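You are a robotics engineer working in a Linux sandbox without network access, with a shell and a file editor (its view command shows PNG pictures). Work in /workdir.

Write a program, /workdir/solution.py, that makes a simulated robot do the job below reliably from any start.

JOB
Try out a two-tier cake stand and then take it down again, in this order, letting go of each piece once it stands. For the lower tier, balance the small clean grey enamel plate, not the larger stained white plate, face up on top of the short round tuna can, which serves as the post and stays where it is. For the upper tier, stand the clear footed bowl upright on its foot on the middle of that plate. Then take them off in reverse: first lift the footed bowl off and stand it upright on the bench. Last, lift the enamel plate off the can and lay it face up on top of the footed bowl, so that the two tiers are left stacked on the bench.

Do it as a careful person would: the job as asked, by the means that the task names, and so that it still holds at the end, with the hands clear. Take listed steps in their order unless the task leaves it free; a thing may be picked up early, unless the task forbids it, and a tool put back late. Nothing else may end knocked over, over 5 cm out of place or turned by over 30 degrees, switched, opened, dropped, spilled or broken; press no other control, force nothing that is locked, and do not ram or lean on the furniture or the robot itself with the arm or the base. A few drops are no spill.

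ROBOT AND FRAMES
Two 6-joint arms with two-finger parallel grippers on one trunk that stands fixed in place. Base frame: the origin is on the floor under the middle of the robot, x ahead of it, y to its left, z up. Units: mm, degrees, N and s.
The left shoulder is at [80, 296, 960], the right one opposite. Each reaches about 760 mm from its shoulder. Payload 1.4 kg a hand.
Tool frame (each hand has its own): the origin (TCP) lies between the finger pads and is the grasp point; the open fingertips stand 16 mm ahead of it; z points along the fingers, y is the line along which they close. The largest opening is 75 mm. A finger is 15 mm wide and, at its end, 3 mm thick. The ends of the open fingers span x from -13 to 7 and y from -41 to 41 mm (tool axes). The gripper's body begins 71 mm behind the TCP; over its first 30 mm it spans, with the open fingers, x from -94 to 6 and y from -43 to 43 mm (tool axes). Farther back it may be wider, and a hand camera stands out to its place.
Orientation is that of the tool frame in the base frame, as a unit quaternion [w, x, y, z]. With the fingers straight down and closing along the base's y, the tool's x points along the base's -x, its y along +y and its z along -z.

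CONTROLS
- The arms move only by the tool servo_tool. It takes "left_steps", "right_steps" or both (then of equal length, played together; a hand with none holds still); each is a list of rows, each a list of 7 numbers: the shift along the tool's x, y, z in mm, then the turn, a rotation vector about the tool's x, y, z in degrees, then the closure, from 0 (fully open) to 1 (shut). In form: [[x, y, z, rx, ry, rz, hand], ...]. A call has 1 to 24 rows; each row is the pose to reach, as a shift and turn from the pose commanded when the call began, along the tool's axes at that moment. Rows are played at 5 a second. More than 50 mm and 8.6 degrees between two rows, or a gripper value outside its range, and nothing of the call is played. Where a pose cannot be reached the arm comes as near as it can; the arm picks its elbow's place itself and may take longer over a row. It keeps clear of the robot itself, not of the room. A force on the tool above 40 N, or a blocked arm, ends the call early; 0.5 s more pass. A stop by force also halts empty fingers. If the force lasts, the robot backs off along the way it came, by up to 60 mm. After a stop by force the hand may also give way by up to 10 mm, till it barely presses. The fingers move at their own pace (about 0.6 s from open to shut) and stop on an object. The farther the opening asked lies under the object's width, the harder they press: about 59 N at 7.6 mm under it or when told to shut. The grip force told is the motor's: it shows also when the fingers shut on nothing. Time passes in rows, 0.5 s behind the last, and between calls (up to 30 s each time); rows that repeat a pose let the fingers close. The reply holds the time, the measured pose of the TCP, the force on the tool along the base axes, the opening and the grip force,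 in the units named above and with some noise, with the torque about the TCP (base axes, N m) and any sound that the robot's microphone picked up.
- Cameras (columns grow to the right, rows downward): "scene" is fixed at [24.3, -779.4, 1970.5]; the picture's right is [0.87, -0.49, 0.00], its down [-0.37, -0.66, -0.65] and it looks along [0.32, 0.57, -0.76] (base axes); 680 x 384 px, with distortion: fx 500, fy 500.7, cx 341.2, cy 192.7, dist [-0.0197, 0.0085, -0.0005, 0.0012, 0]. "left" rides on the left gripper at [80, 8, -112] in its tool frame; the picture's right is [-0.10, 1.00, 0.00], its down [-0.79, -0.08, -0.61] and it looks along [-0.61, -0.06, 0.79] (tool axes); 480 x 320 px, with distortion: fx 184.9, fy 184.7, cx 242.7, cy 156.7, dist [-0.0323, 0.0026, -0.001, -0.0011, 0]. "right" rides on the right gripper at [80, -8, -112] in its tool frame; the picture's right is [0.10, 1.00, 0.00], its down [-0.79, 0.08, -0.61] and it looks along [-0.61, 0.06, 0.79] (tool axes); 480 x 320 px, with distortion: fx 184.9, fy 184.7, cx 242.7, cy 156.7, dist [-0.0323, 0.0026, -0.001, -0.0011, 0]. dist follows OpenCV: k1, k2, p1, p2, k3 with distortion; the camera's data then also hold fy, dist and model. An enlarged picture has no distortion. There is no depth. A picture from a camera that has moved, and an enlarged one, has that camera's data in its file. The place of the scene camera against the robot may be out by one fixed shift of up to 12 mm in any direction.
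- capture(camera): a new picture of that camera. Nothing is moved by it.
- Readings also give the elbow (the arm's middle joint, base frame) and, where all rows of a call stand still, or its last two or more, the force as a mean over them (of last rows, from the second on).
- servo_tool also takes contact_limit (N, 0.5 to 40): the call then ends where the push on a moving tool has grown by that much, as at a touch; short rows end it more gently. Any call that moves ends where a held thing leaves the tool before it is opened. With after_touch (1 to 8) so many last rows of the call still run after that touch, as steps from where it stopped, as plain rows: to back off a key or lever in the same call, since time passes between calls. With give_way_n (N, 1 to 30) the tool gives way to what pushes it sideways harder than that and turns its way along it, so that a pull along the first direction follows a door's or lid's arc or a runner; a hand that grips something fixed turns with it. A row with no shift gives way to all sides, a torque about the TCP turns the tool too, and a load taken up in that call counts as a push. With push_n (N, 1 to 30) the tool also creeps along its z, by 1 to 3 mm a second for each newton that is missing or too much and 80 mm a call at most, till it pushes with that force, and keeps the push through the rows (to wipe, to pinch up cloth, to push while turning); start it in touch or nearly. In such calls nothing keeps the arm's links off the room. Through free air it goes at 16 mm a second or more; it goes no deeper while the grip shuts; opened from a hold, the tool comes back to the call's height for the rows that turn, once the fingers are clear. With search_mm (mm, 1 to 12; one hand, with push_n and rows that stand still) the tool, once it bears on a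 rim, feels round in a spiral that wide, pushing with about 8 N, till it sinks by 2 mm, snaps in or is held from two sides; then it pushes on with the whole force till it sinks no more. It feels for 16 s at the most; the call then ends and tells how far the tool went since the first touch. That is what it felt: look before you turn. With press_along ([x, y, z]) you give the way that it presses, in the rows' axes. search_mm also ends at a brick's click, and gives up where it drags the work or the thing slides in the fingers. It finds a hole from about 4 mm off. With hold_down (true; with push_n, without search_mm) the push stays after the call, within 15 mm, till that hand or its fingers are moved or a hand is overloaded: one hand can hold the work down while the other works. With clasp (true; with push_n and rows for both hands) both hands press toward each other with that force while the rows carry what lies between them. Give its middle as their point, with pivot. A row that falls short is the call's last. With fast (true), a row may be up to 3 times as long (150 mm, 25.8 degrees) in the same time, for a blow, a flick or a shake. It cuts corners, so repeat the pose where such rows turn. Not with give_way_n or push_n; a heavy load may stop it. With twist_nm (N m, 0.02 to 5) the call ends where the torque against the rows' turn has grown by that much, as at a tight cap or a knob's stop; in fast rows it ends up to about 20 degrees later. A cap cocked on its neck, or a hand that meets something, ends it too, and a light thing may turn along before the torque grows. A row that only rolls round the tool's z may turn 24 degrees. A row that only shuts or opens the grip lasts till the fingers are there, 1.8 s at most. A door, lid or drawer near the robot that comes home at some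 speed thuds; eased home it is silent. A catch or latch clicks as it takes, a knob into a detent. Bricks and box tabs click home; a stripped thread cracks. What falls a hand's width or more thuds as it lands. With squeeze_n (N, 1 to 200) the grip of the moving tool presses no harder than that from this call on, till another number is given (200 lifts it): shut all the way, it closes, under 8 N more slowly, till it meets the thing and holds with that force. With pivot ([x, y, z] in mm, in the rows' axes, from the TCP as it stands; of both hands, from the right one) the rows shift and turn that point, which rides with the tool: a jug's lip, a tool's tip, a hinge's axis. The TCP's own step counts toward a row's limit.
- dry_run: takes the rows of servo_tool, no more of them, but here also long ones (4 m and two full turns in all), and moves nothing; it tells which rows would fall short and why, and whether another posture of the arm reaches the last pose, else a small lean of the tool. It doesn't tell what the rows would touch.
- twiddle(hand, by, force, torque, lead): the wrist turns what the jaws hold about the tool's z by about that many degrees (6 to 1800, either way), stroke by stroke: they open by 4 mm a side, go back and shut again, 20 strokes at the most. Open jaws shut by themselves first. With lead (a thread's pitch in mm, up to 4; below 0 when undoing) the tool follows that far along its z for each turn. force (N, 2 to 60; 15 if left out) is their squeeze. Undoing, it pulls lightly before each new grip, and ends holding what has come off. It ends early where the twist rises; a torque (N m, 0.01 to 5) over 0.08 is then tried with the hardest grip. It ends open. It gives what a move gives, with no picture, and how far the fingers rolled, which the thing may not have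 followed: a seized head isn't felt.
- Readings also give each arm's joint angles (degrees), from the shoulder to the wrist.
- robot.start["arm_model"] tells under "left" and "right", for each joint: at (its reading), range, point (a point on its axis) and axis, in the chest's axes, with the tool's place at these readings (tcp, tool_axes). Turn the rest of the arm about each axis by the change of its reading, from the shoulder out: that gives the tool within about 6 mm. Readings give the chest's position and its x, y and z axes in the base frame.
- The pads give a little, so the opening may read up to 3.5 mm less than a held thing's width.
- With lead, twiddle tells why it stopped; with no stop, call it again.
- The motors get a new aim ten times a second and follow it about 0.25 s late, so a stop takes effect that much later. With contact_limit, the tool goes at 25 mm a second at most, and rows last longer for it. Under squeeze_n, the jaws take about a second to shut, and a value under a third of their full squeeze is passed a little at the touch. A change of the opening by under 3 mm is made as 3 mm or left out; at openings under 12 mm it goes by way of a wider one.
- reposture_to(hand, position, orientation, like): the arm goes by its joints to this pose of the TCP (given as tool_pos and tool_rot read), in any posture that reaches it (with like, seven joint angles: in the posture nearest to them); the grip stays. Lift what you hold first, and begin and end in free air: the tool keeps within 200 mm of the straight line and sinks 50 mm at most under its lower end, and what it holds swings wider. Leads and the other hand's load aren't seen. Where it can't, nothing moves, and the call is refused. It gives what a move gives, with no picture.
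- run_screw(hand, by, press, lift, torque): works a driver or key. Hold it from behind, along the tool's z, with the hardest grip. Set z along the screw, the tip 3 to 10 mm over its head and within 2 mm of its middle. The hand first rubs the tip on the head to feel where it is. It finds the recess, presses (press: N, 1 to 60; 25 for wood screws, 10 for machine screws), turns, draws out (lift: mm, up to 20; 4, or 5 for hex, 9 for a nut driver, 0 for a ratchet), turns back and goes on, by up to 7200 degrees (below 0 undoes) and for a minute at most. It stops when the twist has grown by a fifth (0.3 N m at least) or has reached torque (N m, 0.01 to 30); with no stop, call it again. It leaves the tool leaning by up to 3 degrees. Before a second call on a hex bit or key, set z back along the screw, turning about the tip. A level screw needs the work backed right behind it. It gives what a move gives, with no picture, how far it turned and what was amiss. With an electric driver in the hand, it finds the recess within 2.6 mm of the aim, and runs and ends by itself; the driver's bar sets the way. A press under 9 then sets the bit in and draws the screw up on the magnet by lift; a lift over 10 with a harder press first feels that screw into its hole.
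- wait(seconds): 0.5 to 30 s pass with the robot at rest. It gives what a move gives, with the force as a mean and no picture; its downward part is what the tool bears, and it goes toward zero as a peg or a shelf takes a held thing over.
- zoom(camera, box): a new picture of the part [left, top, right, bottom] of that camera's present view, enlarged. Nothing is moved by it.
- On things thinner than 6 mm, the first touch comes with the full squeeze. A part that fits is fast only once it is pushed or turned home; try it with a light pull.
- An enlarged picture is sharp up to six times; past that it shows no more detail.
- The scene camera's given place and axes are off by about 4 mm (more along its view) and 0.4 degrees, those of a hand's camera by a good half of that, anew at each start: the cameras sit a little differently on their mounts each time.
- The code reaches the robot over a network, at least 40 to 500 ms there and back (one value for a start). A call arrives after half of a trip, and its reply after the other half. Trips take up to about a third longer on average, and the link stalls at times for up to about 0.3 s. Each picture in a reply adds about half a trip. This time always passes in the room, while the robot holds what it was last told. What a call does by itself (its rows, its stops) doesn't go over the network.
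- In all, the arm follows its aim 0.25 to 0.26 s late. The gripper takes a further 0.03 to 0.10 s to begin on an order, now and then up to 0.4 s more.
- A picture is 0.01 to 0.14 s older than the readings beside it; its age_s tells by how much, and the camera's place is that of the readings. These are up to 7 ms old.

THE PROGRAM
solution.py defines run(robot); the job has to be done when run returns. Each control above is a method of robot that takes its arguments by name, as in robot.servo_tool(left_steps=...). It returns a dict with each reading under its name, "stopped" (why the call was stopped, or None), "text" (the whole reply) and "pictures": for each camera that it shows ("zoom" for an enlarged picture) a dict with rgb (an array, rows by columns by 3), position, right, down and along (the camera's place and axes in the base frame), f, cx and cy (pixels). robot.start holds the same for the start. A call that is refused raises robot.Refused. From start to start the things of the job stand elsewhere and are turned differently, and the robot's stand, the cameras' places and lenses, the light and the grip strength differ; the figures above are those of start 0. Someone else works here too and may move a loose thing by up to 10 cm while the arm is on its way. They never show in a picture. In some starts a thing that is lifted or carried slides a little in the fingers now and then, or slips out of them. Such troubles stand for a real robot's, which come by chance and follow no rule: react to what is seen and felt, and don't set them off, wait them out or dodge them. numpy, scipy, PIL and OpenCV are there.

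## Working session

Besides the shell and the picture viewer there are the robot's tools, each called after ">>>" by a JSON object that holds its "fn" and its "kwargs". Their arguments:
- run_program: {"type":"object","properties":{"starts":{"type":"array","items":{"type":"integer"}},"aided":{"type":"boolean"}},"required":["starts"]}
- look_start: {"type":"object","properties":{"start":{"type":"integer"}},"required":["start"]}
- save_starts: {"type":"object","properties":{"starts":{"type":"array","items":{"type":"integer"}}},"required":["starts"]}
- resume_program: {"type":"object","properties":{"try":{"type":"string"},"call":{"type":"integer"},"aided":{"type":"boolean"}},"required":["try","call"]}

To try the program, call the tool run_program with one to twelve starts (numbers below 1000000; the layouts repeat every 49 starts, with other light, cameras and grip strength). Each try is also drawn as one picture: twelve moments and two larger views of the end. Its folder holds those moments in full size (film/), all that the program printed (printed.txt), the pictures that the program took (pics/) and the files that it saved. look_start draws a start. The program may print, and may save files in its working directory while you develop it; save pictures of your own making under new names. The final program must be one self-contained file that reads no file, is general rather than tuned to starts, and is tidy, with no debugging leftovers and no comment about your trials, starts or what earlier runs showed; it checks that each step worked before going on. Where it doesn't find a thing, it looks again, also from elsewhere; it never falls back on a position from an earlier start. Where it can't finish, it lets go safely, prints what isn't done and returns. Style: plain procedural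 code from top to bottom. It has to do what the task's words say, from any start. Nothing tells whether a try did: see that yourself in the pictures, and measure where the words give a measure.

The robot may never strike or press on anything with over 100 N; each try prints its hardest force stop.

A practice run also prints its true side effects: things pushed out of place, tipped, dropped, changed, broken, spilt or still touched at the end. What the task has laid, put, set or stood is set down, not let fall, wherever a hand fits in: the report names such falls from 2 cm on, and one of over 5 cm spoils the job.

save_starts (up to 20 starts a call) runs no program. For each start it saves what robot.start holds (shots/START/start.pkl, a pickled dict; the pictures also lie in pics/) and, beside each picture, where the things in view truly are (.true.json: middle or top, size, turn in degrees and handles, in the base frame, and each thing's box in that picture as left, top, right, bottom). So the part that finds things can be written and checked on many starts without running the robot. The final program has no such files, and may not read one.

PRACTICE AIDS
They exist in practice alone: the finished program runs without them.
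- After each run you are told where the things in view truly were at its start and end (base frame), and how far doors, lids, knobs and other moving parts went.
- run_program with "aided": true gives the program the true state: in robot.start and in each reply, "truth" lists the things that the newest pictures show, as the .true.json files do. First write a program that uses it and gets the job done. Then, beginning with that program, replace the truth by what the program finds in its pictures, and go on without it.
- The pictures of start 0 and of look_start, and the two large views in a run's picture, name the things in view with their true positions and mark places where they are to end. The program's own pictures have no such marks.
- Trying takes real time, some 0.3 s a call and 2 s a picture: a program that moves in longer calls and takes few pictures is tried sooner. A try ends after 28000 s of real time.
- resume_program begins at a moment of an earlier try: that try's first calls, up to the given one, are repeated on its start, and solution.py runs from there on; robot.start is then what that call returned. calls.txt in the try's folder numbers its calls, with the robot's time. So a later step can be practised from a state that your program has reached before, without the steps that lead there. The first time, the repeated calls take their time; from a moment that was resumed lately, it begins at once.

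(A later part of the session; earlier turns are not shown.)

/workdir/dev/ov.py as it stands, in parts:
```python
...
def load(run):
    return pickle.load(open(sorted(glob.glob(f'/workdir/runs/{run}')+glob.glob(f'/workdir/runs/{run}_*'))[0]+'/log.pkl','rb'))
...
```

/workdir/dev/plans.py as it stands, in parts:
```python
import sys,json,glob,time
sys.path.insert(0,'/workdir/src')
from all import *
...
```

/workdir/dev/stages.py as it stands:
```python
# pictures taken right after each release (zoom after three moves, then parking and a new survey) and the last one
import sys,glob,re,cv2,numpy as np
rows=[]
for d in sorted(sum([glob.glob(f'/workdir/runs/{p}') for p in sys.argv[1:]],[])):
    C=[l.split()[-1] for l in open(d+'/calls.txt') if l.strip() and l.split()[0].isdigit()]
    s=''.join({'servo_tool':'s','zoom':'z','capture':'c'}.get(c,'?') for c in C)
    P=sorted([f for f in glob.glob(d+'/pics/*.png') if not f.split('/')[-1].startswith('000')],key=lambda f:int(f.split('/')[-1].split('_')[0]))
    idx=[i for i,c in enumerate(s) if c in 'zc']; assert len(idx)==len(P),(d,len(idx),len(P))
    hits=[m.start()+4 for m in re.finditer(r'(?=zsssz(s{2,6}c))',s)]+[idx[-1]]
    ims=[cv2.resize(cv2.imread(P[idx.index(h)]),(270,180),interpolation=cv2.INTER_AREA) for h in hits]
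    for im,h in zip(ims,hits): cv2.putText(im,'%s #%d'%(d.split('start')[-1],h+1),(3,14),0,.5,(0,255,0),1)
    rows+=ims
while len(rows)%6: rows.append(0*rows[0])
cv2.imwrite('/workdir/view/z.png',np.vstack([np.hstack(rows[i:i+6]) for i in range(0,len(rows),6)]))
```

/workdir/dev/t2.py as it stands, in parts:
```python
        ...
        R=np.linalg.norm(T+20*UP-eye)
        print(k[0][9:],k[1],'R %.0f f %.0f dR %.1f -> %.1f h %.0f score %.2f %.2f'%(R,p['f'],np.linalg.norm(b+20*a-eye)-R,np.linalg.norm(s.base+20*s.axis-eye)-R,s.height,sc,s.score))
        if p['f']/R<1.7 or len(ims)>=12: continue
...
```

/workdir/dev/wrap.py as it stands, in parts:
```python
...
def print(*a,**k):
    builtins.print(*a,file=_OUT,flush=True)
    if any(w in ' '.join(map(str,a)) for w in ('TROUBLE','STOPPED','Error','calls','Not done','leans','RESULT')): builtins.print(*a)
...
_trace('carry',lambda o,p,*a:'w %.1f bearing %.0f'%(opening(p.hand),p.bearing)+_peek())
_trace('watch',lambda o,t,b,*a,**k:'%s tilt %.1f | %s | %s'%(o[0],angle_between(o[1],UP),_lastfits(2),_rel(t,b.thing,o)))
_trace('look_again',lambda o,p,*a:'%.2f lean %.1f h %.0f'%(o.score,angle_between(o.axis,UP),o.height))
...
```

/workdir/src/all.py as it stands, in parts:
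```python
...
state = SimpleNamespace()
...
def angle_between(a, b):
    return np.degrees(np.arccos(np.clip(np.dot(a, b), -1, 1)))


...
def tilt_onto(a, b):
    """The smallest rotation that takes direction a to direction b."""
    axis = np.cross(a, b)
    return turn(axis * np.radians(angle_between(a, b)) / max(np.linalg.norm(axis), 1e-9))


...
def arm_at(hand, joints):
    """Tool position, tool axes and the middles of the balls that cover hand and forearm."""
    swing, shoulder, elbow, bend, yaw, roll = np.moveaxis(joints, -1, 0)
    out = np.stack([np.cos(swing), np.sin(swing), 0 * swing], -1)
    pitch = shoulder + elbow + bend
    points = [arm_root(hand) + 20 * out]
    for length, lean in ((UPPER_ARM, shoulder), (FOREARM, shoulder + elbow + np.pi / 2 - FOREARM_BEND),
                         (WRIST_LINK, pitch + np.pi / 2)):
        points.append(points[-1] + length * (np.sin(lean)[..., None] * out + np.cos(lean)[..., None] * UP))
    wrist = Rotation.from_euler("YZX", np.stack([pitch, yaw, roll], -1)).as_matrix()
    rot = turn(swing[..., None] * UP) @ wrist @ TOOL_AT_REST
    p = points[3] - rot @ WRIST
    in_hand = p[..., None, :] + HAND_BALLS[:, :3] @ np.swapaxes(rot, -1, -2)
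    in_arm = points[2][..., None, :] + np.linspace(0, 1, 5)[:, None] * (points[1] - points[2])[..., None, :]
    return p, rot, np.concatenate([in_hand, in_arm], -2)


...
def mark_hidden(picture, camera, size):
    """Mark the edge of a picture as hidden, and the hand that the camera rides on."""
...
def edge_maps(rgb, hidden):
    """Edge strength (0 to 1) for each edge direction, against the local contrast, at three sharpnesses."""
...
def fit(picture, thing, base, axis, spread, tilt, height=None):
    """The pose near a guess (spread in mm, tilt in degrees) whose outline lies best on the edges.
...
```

View /workdir/view/z.png

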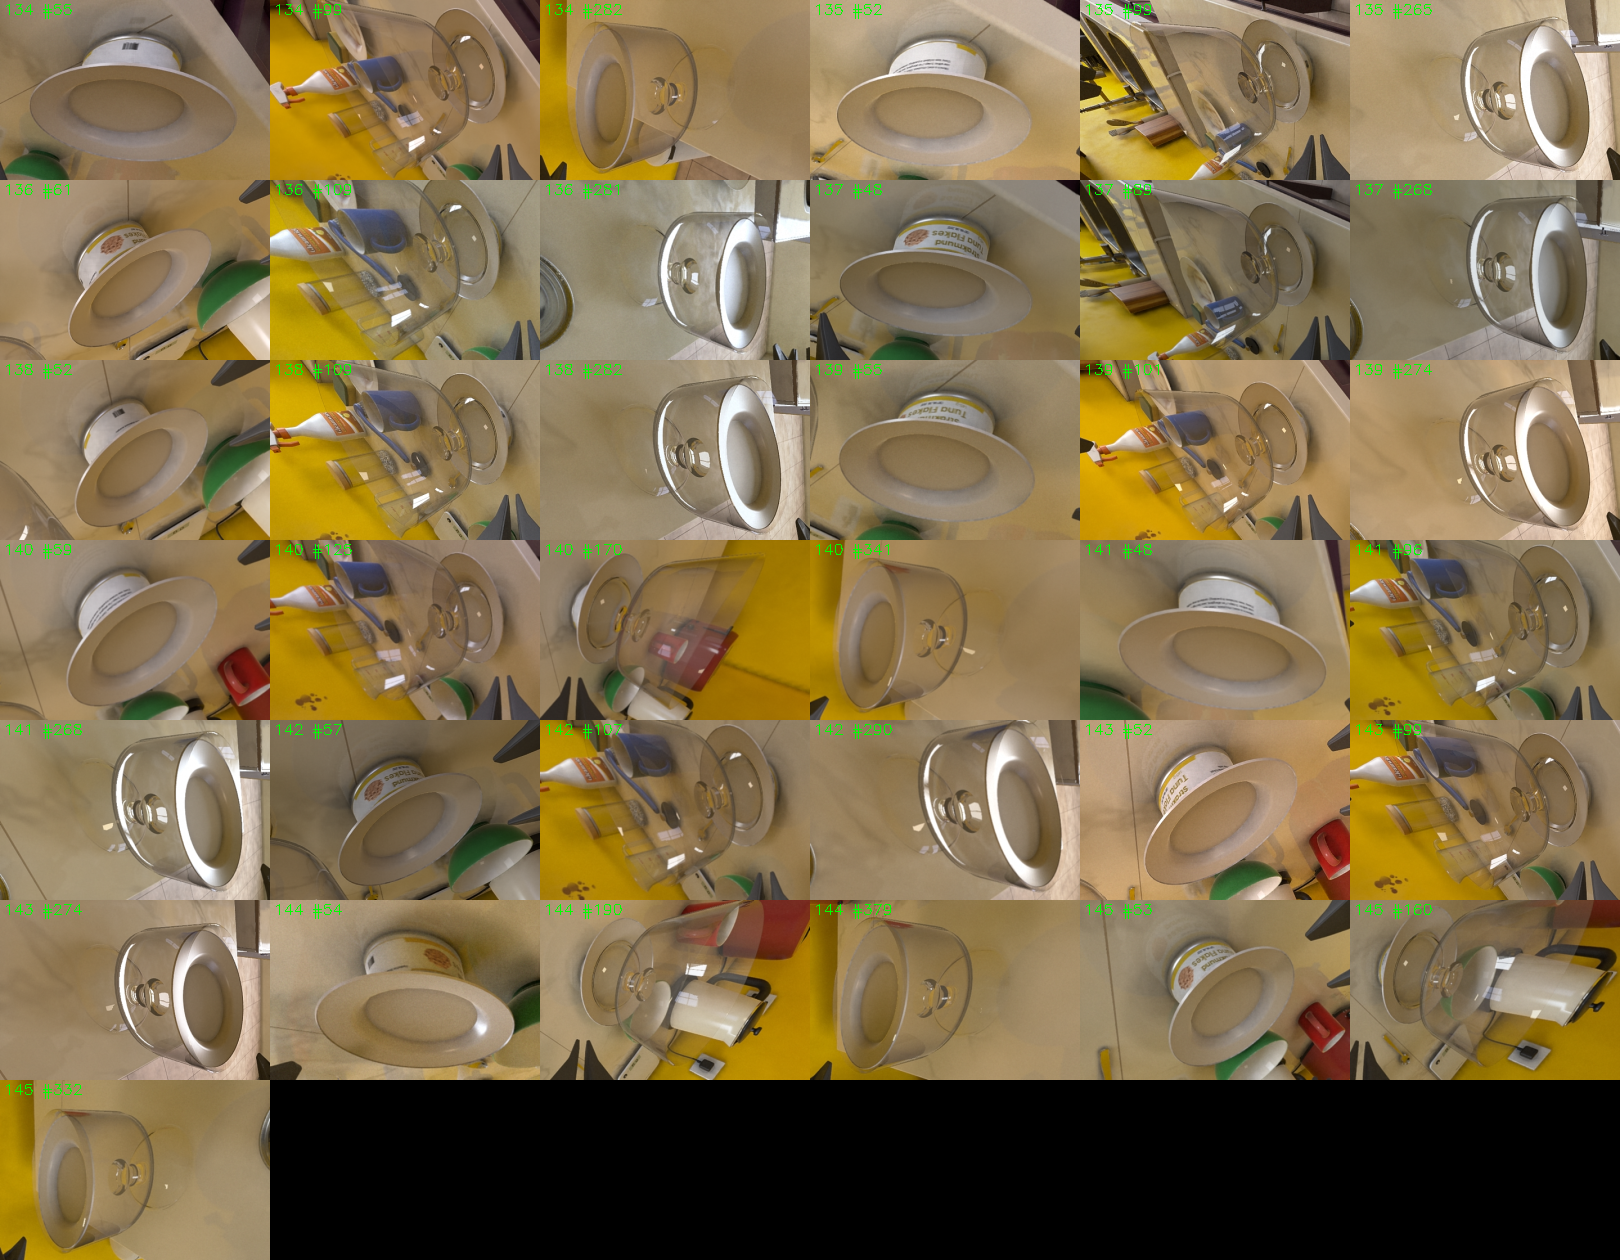

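>>> {"fn": "run_program", "kwargs": {"starts": [133,146,147,148,149,150,151,152,153,154,155,156]}}

```text
start 133: the program ran to its end; ended at 551 s after 328 calls; force stops 0; side effects: none; picture: runs/054_start133/film.png
truly, at the start (base frame, mm): enamel plate middle [532.0, 366.0, 913.0], turned -80.0 degrees; can of tuna middle [625.0, 114.0, 919.0], turned 112.0 degrees; footed trifle bowl middle [517.0, -158.0, 978.0], turned -129.0 degrees; tiled bench top [810.0, 170.0, 900.0], turned -90.0 degrees; cutlery drawer middle [636.0, -155.0, 746.0], slid to 0.1 (shut 0.0, open 380.0); towel drawer middle [636.0, 495.0, 746.0], slid to 0.0 (shut 0.0, open 380.0)
truly, at the end (base frame, mm): enamel plate middle [496.0, -70.0, 1037.0], turned -142.0 degrees; can of tuna middle [625.0, 114.0, 919.0], turned 112.0 degrees; footed trifle bowl middle [496.0, -72.0, 978.0], turned -131.0 degrees; tiled bench top [810.0, 170.0, 900.0], turned -90.0 degrees
truly, parts that move: cutlery drawer slides from 0 (shut) to 380 (open) mm: 0.1 at the start, 0.1 to 0.1 on the way, 0.1 at the end; towel drawer slides from 0 (shut) to 380 (open) mm: 0 at the start, 0 to 0 on the way, 0 at the end; kitchen scale tare button slides from 0 (shut) to 2 (open) mm: -0 at the start, -0 to -0 on the way, -0 at the end
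Looking again, because the bowl has to change hands on its way to the plate

start 146: the program ran to its end; ended at 447 s after 279 calls; force stops 0; side effects: none; picture: runs/054_start146/film.png
truly, at the start (base frame, mm): enamel plate middle [478.0, 139.0, 913.0], turned -179.0 degrees; can of tuna middle [546.0, -66.0, 919.0], turned 44.0 degrees; footed trifle bowl middle [480.0, -266.0, 978.0], turned 20.0 degrees; tiled bench top [760.0, 20.0, 900.0], turned -90.0 degrees; towel drawer middle [586.0, 345.0, 746.0], slid to 0.0 (shut 0.0, open 380.0); cutlery drawer middle [586.0, -305.0, 746.0], slid to 0.1 (shut 0.0, open 380.0); mug middle [700.0, 320.0, 947.0], turned -120.0 degrees; mug middle [710.0, -280.0, 947.0], turned 110.0 degrees
truly, at the end (base frame, mm): enamel plate middle [495.0, -264.0, 1038.0], turned -168.0 degrees; can of tuna middle [546.0, -66.0, 919.0], turned 44.0 degrees; footed trifle bowl middle [496.0, -264.0, 978.0], turned 12.0 degrees; tiled bench top [760.0, 20.0, 900.0], turned -90.0 degrees
truly, parts that move: towel drawer slides from 0 (shut) to 380 (open) mm: 0 at the start, 0 to 0 on the way, 0 at the end; cutlery drawer slides from 0 (shut) to 380 (open) mm: 0.1 at the start, 0.1 to 0.1 on the way, 0.1 at the end; kitchen scale tare button slides from 0 (shut) to 2 (open) mm: -0 at the start, -0 to -0 on the way, -0 at the end

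start 147: the program ran to its end; ended at 428 s after 273 calls; force stops 0; side effects: none; picture: runs/054_start147/film.png
truly, at the start (base frame, mm): enamel plate middle [454.0, 226.0, 913.0], turned -85.0 degrees; can of tuna middle [429.0, -18.0, 919.0], turned -30.0 degrees; footed trifle bowl middle [465.0, -284.0, 978.0], turned -39.0 degrees; tiled bench top [760.0, 20.0, 900.0], turned -90.0 degrees; cutlery drawer middle [586.0, -305.0, 746.0], slid to 0.1 (shut 0.0, open 380.0); towel drawer middle [586.0, 345.0, 746.0], slid to 0.0 (shut 0.0, open 380.0); mug middle [700.0, 320.0, 947.0], turned -120.0 degrees; mug middle [710.0, -280.0, 947.0], turned 110.0 degrees; cereal bowl middle [720.0, 100.0, 934.0], turned -90.0 degrees
truly, at the end (base frame, mm): enamel plate middle [464.0, -232.0, 1038.0], turned -108.0 degrees; can of tuna middle [429.0, -18.0, 919.0], turned -30.0 degrees; footed trifle bowl middle [465.0, -232.0, 978.0], turned -47.0 degrees; tiled bench top [760.0, 20.0, 900.0], turned -90.0 degrees
truly, parts that move: cutlery drawer slides from 0 (shut) to 380 (open) mm: 0.1 at the start, 0.1 to 0.1 on the way, 0.1 at the end; towel drawer slides from 0 (shut) to 380 (open) mm: 0 at the start, 0 to 0 on the way, 0 at the end

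start 148: the program ran to its end; ended at 452 s after 284 calls; force stops 0; side effects: none; picture: runs/054_start148/film.png
truly, at the start (base frame, mm): enamel plate middle [522.0, 282.0, 913.0], turned 1.0 degrees; can of tuna middle [567.0, -61.0, 919.0], turned -28.0 degrees; footed trifle bowl middle [510.0, -250.0, 978.0], turned -90.0 degrees; tiled bench top [760.0, 20.0, 900.0], turned -90.0 degrees; towel drawer middle [586.0, 345.0, 746.0], slid to 0.0 (shut 0.0, open 380.0); cutlery drawer middle [586.0, -305.0, 746.0], slid to 0.1 (shut 0.0, open 380.0); mug middle [700.0, 320.0, 947.0], turned -120.0 degrees; mug middle [710.0, -280.0, 947.0], turned 110.0 degrees
truly, at the end (base frame, mm): enamel plate middle [519.0, -258.0, 1037.0], turned -21.0 degrees; can of tuna middle [567.0, -61.0, 919.0], turned -28.0 degrees; footed trifle bowl middle [520.0, -259.0, 978.0], turned -103.0 degrees; tiled bench top [760.0, 20.0, 900.0], turned -90.0 degrees
truly, parts that move: towel drawer slides from 0 (shut) to 380 (open) mm: 0 at the start, 0 to 0 on the way, 0 at the end; cutlery drawer slides from 0 (shut) to 380 (open) mm: 0.1 at the start, 0.1 to 0.1 on the way, 0.1 at the end; toaster browning dial turns from 0 (shut) to 250 (open) degrees: 100 at the start, 100 to 100 on the way, 100 at the end; kitchen scale tare button slides from 0 (shut) to 2 (open) mm: -0 at the start, -0 to -0 on the way, -0 at the end; kettle lid turns from 0 (shut) to 82 (open) degrees: -0 at the start, -0 to -0 on the way, -0 at the end

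start 149: the program ran to its end; ended at 591 s after 332 calls; force stops 0; side effects: none; picture: runs/054_start149/film.png
truly, at the start (base frame, mm): enamel plate middle [538.0, 322.0, 913.0], turned -6.0 degrees; can of tuna middle [496.0, 156.0, 919.0], turned -173.0 degrees; footed trifle bowl middle [557.0, -203.0, 978.0], turned -61.0 degrees; tiled bench top [810.0, 170.0, 900.0], turned -90.0 degrees; cutlery drawer middle [636.0, -155.0, 746.0], slid to 0.1 (shut 0.0, open 380.0); towel drawer middle [636.0, 495.0, 746.0], slid to 0.0 (shut 0.0, open 380.0)
truly, at the end (base frame, mm): enamel plate middle [489.0, -63.0, 1036.0], turned -46.0 degrees; can of tuna middle [496.0, 156.0, 919.0], turned -173.0 degrees; footed trifle bowl middle [489.0, -65.0, 978.0], turned -48.0 degrees; tiled bench top [810.0, 170.0, 900.0], turned -90.0 degrees
truly, parts that move: cutlery drawer slides from 0 (shut) to 380 (open) mm: 0.1 at the start, 0.1 to 0.1 on the way, 0.1 at the end; towel drawer slides from 0 (shut) to 380 (open) mm: 0 at the start, 0 to 0 on the way, 0 at the end; kitchen scale tare button slides from 0 (shut) to 2 (open) mm: -0 at the start, -0 to -0 on the way, -0 at the end
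Looking again, because the bowl has to change hands on its way to the plate

start 150: the program ran to its end; ended at 438 s after 283 calls; force stops 0; side effects: none; picture: runs/054_start150/film.png
truly, at the start (base frame, mm): enamel plate middle [457.0, 186.0, 913.0], turned -16.0 degrees; can of tuna middle [424.0, -14.0, 919.0], turned 90.0 degrees; footed trifle bowl middle [515.0, -265.0, 978.0], turned -106.0 degrees; tiled bench top [760.0, 20.0, 900.0], turned -90.0 degrees; towel drawer middle [586.0, 345.0, 746.0], slid to 0.0 (shut 0.0, open 380.0); cutlery drawer middle [586.0, -305.0, 746.0], slid to 0.1 (shut 0.0, open 380.0); mug middle [700.0, 320.0, 947.0], turned -120.0 degrees; mug middle [710.0, -280.0, 947.0], turned 110.0 degrees
truly, at the end (base frame, mm): enamel plate middle [456.0, -208.0, 1037.0], turned -40.0 degrees; can of tuna middle [424.0, -14.0, 919.0], turned 90.0 degrees; footed trifle bowl middle [457.0, -207.0, 978.0], turned -97.0 degrees; tiled bench top [760.0, 20.0, 900.0], turned -90.0 degrees
truly, parts that move: towel drawer slides from 0 (shut) to 380 (open) mm: 0 at the start, 0 to 0 on the way, 0 at the end; cutlery drawer slides from 0 (shut) to 380 (open) mm: 0.1 at the start, 0.1 to 0.1 on the way, 0.1 at the end

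start 151: the program ran to its end; ended at 548 s after 276 calls; force stops 0; side effects: none; picture: runs/054_start151/film.png
truly, at the start (base frame, mm): enamel plate middle [470.0, 200.0, 913.0], turned 55.0 degrees; can of tuna middle [437.0, -22.0, 919.0], turned 120.0 degrees; footed trifle bowl middle [523.0, -327.0, 978.0], turned 6.0 degrees; tiled bench top [760.0, 20.0, 900.0], turned -90.0 degrees; towel drawer middle [586.0, 345.0, 746.0], slid to 0.0 (shut 0.0, open 380.0); cutlery drawer middle [586.0, -305.0, 746.0], slid to 0.1 (shut 0.0, open 380.0); mug middle [700.0, 320.0, 947.0], turned -120.0 degrees; mug middle [710.0, -280.0, 947.0], turned 110.0 degrees
truly, at the end (base frame, mm): enamel plate middle [474.0, -241.0, 1037.0], turned 17.0 degrees; can of tuna middle [437.0, -22.0, 919.0], turned 120.0 degrees; footed trifle bowl middle [476.0, -240.0, 978.0], turned 21.0 degrees; tiled bench top [760.0, 20.0, 900.0], turned -90.0 degrees
truly, parts that move: towel drawer slides from 0 (shut) to 380 (open) mm: 0 at the start, 0 to 0 on the way, 0 at the end; cutlery drawer slides from 0 (shut) to 380 (open) mm: 0.1 at the start, 0.1 to 0.1 on the way, 0.1 at the end

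start 152: the program ran to its end; ended at 427 s after 269 calls; force stops 0; side effects: none; picture: runs/054_start152/film.png
truly, at the start (base frame, mm): enamel plate middle [496.0, 265.0, 913.0], turned 101.0 degrees; can of tuna middle [430.0, 7.0, 919.0], turned -110.0 degrees; footed trifle bowl middle [538.0, -255.0, 978.0], turned 85.0 degrees; tiled bench top [760.0, 20.0, 900.0], turned -90.0 degrees; towel drawer middle [586.0, 345.0, 746.0], slid to 0.0 (shut 0.0, open 380.0); cutlery drawer middle [586.0, -305.0, 746.0], slid to 0.1 (shut 0.0, open 380.0); mug middle [700.0, 320.0, 947.0], turned -120.0 degrees; mug middle [710.0, -280.0, 947.0], turned 110.0 degrees
truly, at the end (base frame, mm): enamel plate middle [534.0, -203.0, 1035.0], turned 45.0 degrees; can of tuna middle [430.0, 7.0, 919.0], turned -110.0 degrees; footed trifle bowl middle [536.0, -202.0, 978.0], turned 79.0 degrees
truly, parts that move: towel drawer slides from 0 (shut) to 380 (open) mm: 0 at the start, 0 to 0 on the way, 0 at the end; cutlery drawer slides from 0 (shut) to 380 (open) mm: 0.1 at the start, 0.1 to 0.1 on the way, 0.1 at the end; toaster browning dial turns from 0 (shut) to 250 (open) degrees: 100 at the start, 100 to 100 on the way, 100 at the end; kettle lid turns from 0 (shut) to 82 (open) degrees: -0 at the start, -0 to -0 on the way, -0 at the end

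start 153: the program ran to its end; ended at 452 s after 295 calls; force stops 0; side effects: none; picture: runs/054_start153/film.png
truly, at the start (base frame, mm): enamel plate middle [449.0, 204.0, 913.0], turned 108.0 degrees; can of tuna middle [485.0, -83.0, 919.0], turned 59.0 degrees; footed trifle bowl middle [462.0, -285.0, 978.0], turned -25.0 degrees; tiled bench top [760.0, 20.0, 900.0], turned -90.0 degrees; towel drawer middle [586.0, 345.0, 746.0], slid to 0.0 (shut 0.0, open 380.0); cutlery drawer middle [586.0, -305.0, 746.0], slid to 0.1 (shut 0.0, open 380.0); mug middle [700.0, 320.0, 947.0], turned -120.0 degrees; mug middle [710.0, -280.0, 947.0], turned 110.0 degrees
truly, at the end (base frame, mm): enamel plate middle [472.0, -303.0, 1037.0], turned 95.0 degrees; can of tuna middle [485.0, -83.0, 919.0], turned 59.0 degrees; footed trifle bowl middle [473.0, -302.0, 978.0], turned -45.0 degrees; tiled bench top [760.0, 20.0, 900.0], turned -90.0 degrees
truly, parts that move: towel drawer slides from 0 (shut) to 380 (open) mm: 0 at the start, 0 to 0 on the way, 0 at the end; cutlery drawer slides from 0 (shut) to 380 (open) mm: 0.1 at the start, 0.1 to 0.1 on the way, 0.1 at the end

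start 154: the program ran to its end; ended at 420 s after 256 calls; force stops 0; side effects: none; picture: runs/054_start154/film.png
truly, at the start (base frame, mm): enamel plate middle [456.0, 175.0, 913.0], turned 2.0 degrees; can of tuna middle [550.0, -53.0, 919.0], turned -59.0 degrees; footed trifle bowl middle [499.0, -318.0, 978.0], turned -126.0 degrees; tiled bench top [760.0, -30.0, 900.0], turned -90.0 degrees; towel drawer middle [586.0, 295.0, 746.0], slid to 0.0 (shut 0.0, open 380.0); mug middle [700.0, 270.0, 947.0], turned -120.0 degrees
truly, at the end (base frame, mm): enamel plate middle [502.0, -226.0, 1038.0], turned 6.0 degrees; can of tuna middle [550.0, -53.0, 919.0], turned -59.0 degrees; footed trifle bowl middle [503.0, -226.0, 978.0], turned -122.0 degrees; tiled bench top [760.0, -30.0, 900.0], turned -90.0 degrees
truly, parts that move: towel drawer slides from 0 (shut) to 380 (open) mm: 0 at the start, 0 to 0 on the way, 0 at the end; toaster browning dial turns from 0 (shut) to 250 (open) degrees: 100 at the start, 100 to 100 on the way, 100 at the end; cutlery drawer slides from 0 (shut) to 380 (open) mm: 0.1 at the start, 0.1 to 0.1 on the way, 0.1 at the end; kitchen scale tare button slides from 0 (shut) to 2 (open) mm: -0 at the start, -0 to -0 on the way, -0 at the end; kettle lid turns from 0 (shut) to 82 (open) degrees: -0 at the start, -0 to -0 on the way, -0 at the end

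start 155: the program ran to its end; ended at 616 s after 326 calls; force stops 0; side effects: none; picture: runs/054_start155/film.png
truly, at the start (base frame, mm): enamel plate middle [516.0, 331.0, 913.0], turned -15.0 degrees; can of tuna middle [507.0, 146.0, 919.0], turned 118.0 degrees; footed trifle bowl middle [543.0, -203.0, 978.0], turned 48.0 degrees; tiled bench top [810.0, 170.0, 900.0], turned -90.0 degrees; cutlery drawer middle [636.0, -155.0, 746.0], slid to 0.1 (shut 0.0, open 380.0); towel drawer middle [636.0, 495.0, 746.0], slid to 0.0 (shut 0.0, open 380.0)
truly, at the end (base frame, mm): enamel plate middle [508.0, 354.0, 1037.0], turned -1.0 degrees; can of tuna middle [507.0, 146.0, 919.0], turned 118.0 degrees; footed trifle bowl middle [510.0, 355.0, 978.0], turned 77.0 degrees; tiled bench top [810.0, 170.0, 900.0], turned -90.0 degrees
truly, parts that move: cutlery drawer slides from 0 (shut) to 380 (open) mm: 0.1 at the start, 0.1 to 0.1 on the way, 0.1 at the end; towel drawer slides from 0 (shut) to 380 (open) mm: 0 at the start, 0 to 0 on the way, 0 at the end; toaster browning dial turns from 0 (shut) to 250 (open) degrees: 100 at the start, 100 to 100 on the way, 100 at the end
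Looking again, because the bowl has to change hands on its way to the plate

start 156: the program ran to its end; ended at 457 s after 281 calls; force stops 0; side effects: none; picture: runs/054_start156/film.png
truly, at the start (base frame, mm): enamel plate middle [382.0, 226.0, 913.0], turned -92.0 degrees; can of tuna middle [514.0, 66.0, 919.0], turned -4.0 degrees; footed trifle bowl middle [445.0, -142.0, 978.0], turned -83.0 degrees; tiled bench top [710.0, 70.0, 900.0], turned -90.0 degrees; mug middle [650.0, 370.0, 947.0], turned -120.0 degrees; towel drawer middle [536.0, 395.0, 746.0], slid to 0.0 (shut 0.0, open 380.0); cereal bowl middle [670.0, 150.0, 934.0], turned -90.0 degrees
truly, at the end (base frame, mm): enamel plate middle [456.0, 269.0, 1037.0], turned -78.0 degrees; can of tuna middle [514.0, 66.0, 919.0], turned -4.0 degrees; footed trifle bowl middle [457.0, 270.0, 978.0], turned -63.0 degrees; tiled bench top [710.0, 70.0, 900.0], turned -90.0 degrees
truly, parts that move: towel drawer slides from 0 (shut) to 380 (open) mm: 0 at the start, 0 to 0 on the way, 0 at the end; kitchen scale tare button slides from 0 (shut) to 2 (open) mm: -0 at the start, -0 to -0 on the way, -0 at the end; cutlery drawer slides from 0 (shut) to 380 (open) mm: 0.1 at the start, 0.1 to 0.1 on the way, 0.1 at the end; kettle lid turns from 0 (shut) to 82 (open) degrees: -0 at the start, -0 to -0 on the way, -0 at the end; toaster browning dial turns from 0 (shut) to 250 (open) degrees: 100 at the start, 100 to 100 on the way, 100 at the end; toaster lever slides from 0 (shut) to 76 (open) mm: -0 at the start, -0 to -0 on the way, -0 at the end
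```

```bash
cd /workdir && python dev/stages.py '054_*' && cat > dev/endtilt.py <<'E'
# refit plate and bowl in the last picture of unaided runs
import sys,glob,json,cv2,numpy as np
sys.path.insert(0,'/workdir/src')
import all as A
A.state.axis=dict.fromkeys(A.SHAPES,A.UP)
for d in sorted(sum([glob.glob(f'/workdir/runs/{p}') for p in sys.argv[1:]],[])):
    f=sorted(glob.glob(d+'/pics/*.png'),key=lambda f:int(f.split('/')[-1].split('_')[0]))[-1]
    j=json.load(open(f[:-3]+'json')); pic={k:np.array(v) if isinstance(v,list) else v for k,v in j.items()}
    pic['rgb']=cv2.imread(f)[...,::-1].copy(); A.mark_hidden(pic,'scene',pic['rgb'].shape[:2]); pic['camera']='x'; pic['edges']=A.edge_maps(pic['rgb'],pic['hidden'])
    h,w=pic['rgb'].shape[:2]; ray=pic['along']+pic['right']*(w/2-pic['cx'])/pic['f']+pic['down']*(h/2-pic['cy'])/pic['f']
    m=pic['position']+ray*(985-pic['position'][2])/ray[2]; m[2]=900
    b=max([A.fit(pic,'bowl',m+o,A.UP,20,4,900) for o in ([0,0,0],[25,0,0],[-25,0,0],[0,25,0],[0,-25,0])],key=lambda s:s.score)
    p=A.fit(pic,'plate',b.base+124*b.axis,b.axis,8,4)
    print(d.split('start')[-1],'%.2f %.2f'%(b.score,p.score),(A.tilt_onto(b.axis,A.UP)@(p.base-b.base)).round(),'tilt %.1f'%A.angle_between(p.axis,b.axis))
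E
python dev/endtilt.py '053_*' '054_*'
```

```text
134 0.55 0.81 [ -2.   0. 122.] tilt 3.9
135 0.51 0.87 [ -2.  -3. 121.] tilt 3.5
136 0.49 0.84 [ -4.  -1. 122.] tilt 3.2
137 0.53 0.86 [ -3.  -1. 122.] tilt 2.7
138 0.55 0.88 [ -3.  -1. 120.] tilt 5.3
139 0.55 0.87 [ -2.  -3. 121.] tilt 3.6
140 0.57 0.76 [ -3.  -2. 124.] tilt 1.7
141 0.53 0.88 [ -3.  -3. 121.] tilt 3.4
142 0.51 0.87 [ -3.  -2. 121.] tilt 4.0
143 0.56 0.87 [ -2.  -4. 121.] tilt 4.0
144 0.55 0.76 [ -2.   2. 122.] tilt 4.2
145 0.57 0.74 [ -3.   0. 122.] tilt 2.6
133 0.55 0.79 [  0.   4. 122.] tilt 4.8
146 0.58 0.85 [ -2.  -3. 122.] tilt 2.8
147 0.52 0.89 [ -3.  -4. 121.] tilt 2.1
148 0.54 0.89 [ -2.  -2. 122.] tilt 4.0
149 0.56 0.78 [  0.   5. 121.] tilt 5.5
150 0.52 0.87 [ -3.  -3. 121.] tilt 2.6
151 0.56 0.88 [ -3.  -3. 121.] tilt 3.2
152 0.53 0.85 [ -2.  -4. 120.] tilt 4.9
153 0.52 0.84 [ -1.  -3. 122.] tilt 3.0
154 0.48 0.88 [ -3.  -3. 122.] tilt 1.9
155 0.61 0.81 [ -3.  -3. 123.] tilt 5.1
156 0.53 0.80 [ -1.   2. 121.] tilt 3.0
```

View /workdir/view/z.png

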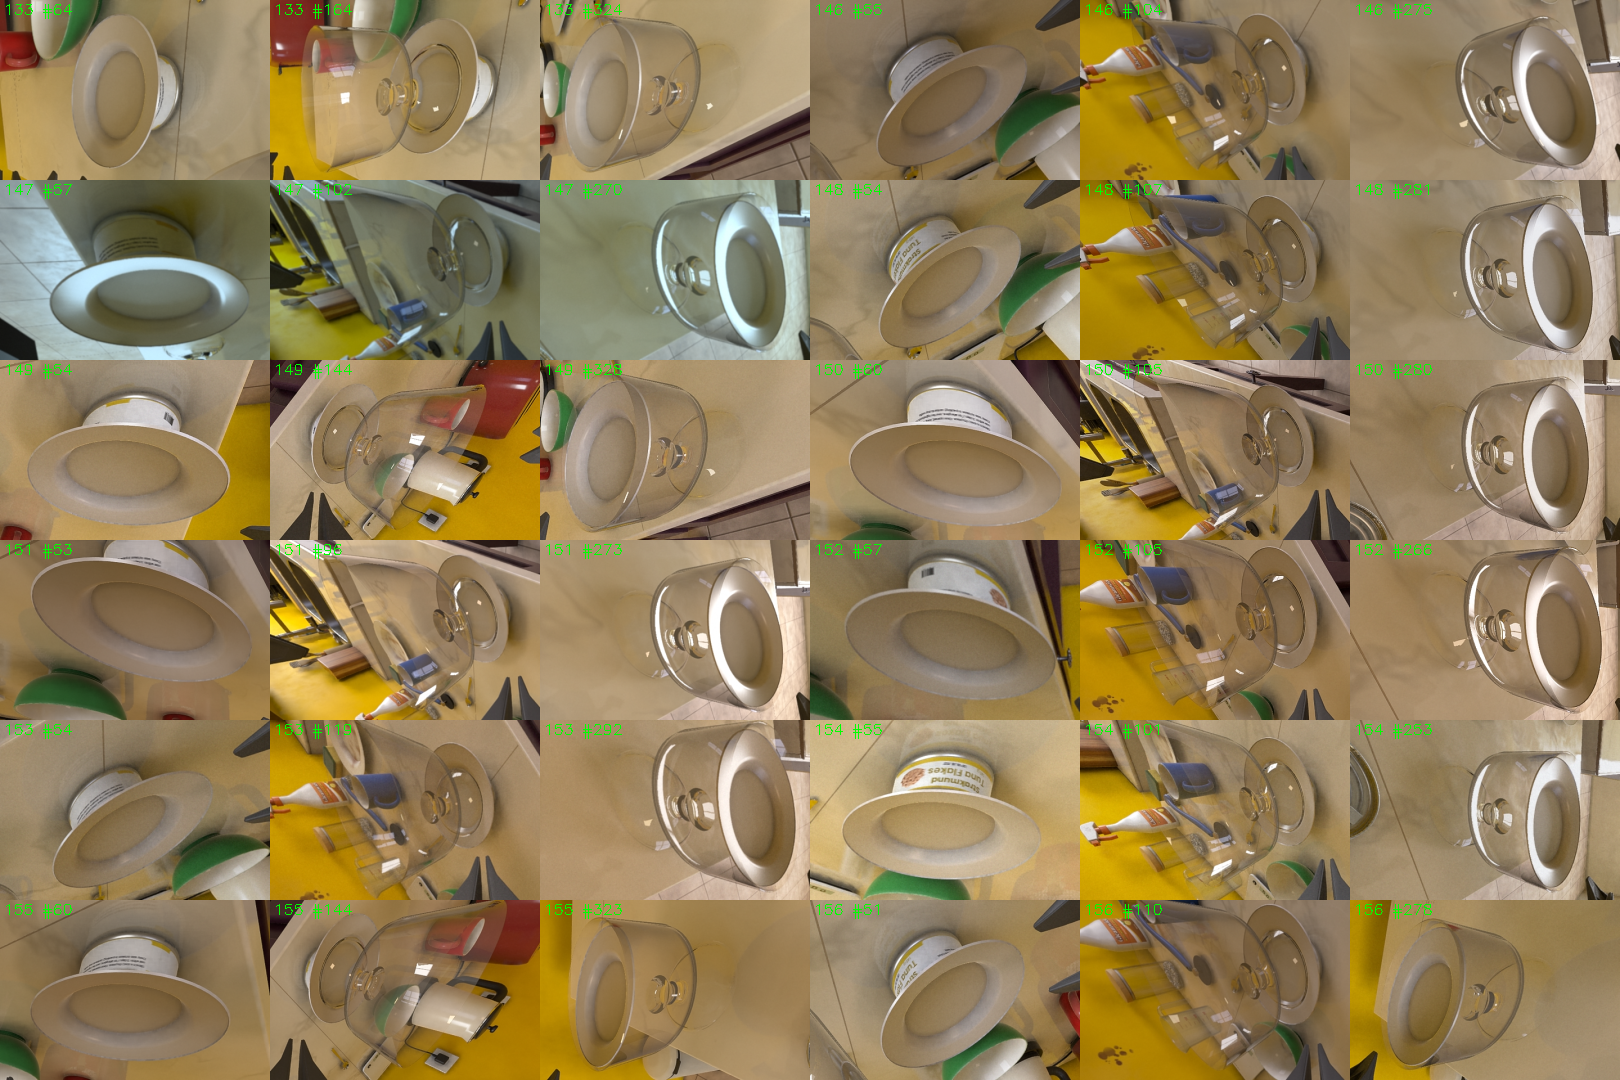

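View /workdir/runs/054_start155/film.png

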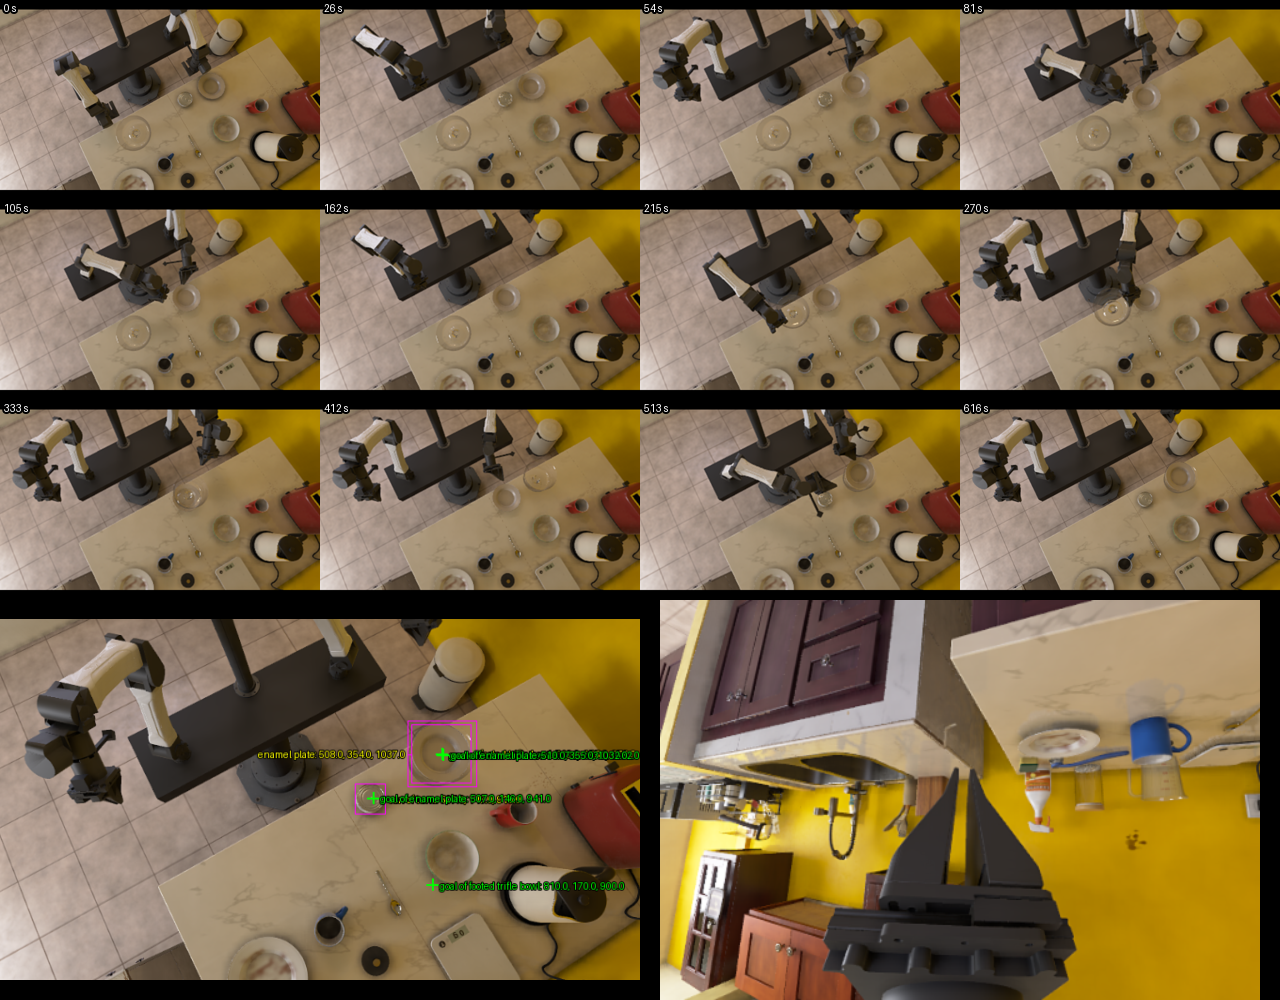

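```bash
cd /workdir && md5sum solution.py runs/053_start134/solution.py runs/054_start156/solution.py; grep -nE "truth|pickle|open\(|DEV" solution.py; cat runs/05[34]_*/printed.txt | sort | uniq -c
```

```text
9aad99ca35c7bb592dc1640a148d2a04  solution.py
9aad99ca35c7bb592dc1640a148d2a04  runs/053_start134/solution.py
9aad99ca35c7bb592dc1640a148d2a04  runs/054_start156/solution.py
      1 Looking again, because the bowl does not stand well on the plate
      5 Looking again, because the bowl has to change hands on its way to the plate
      2 Looking again, because the bowl is not where it was
```

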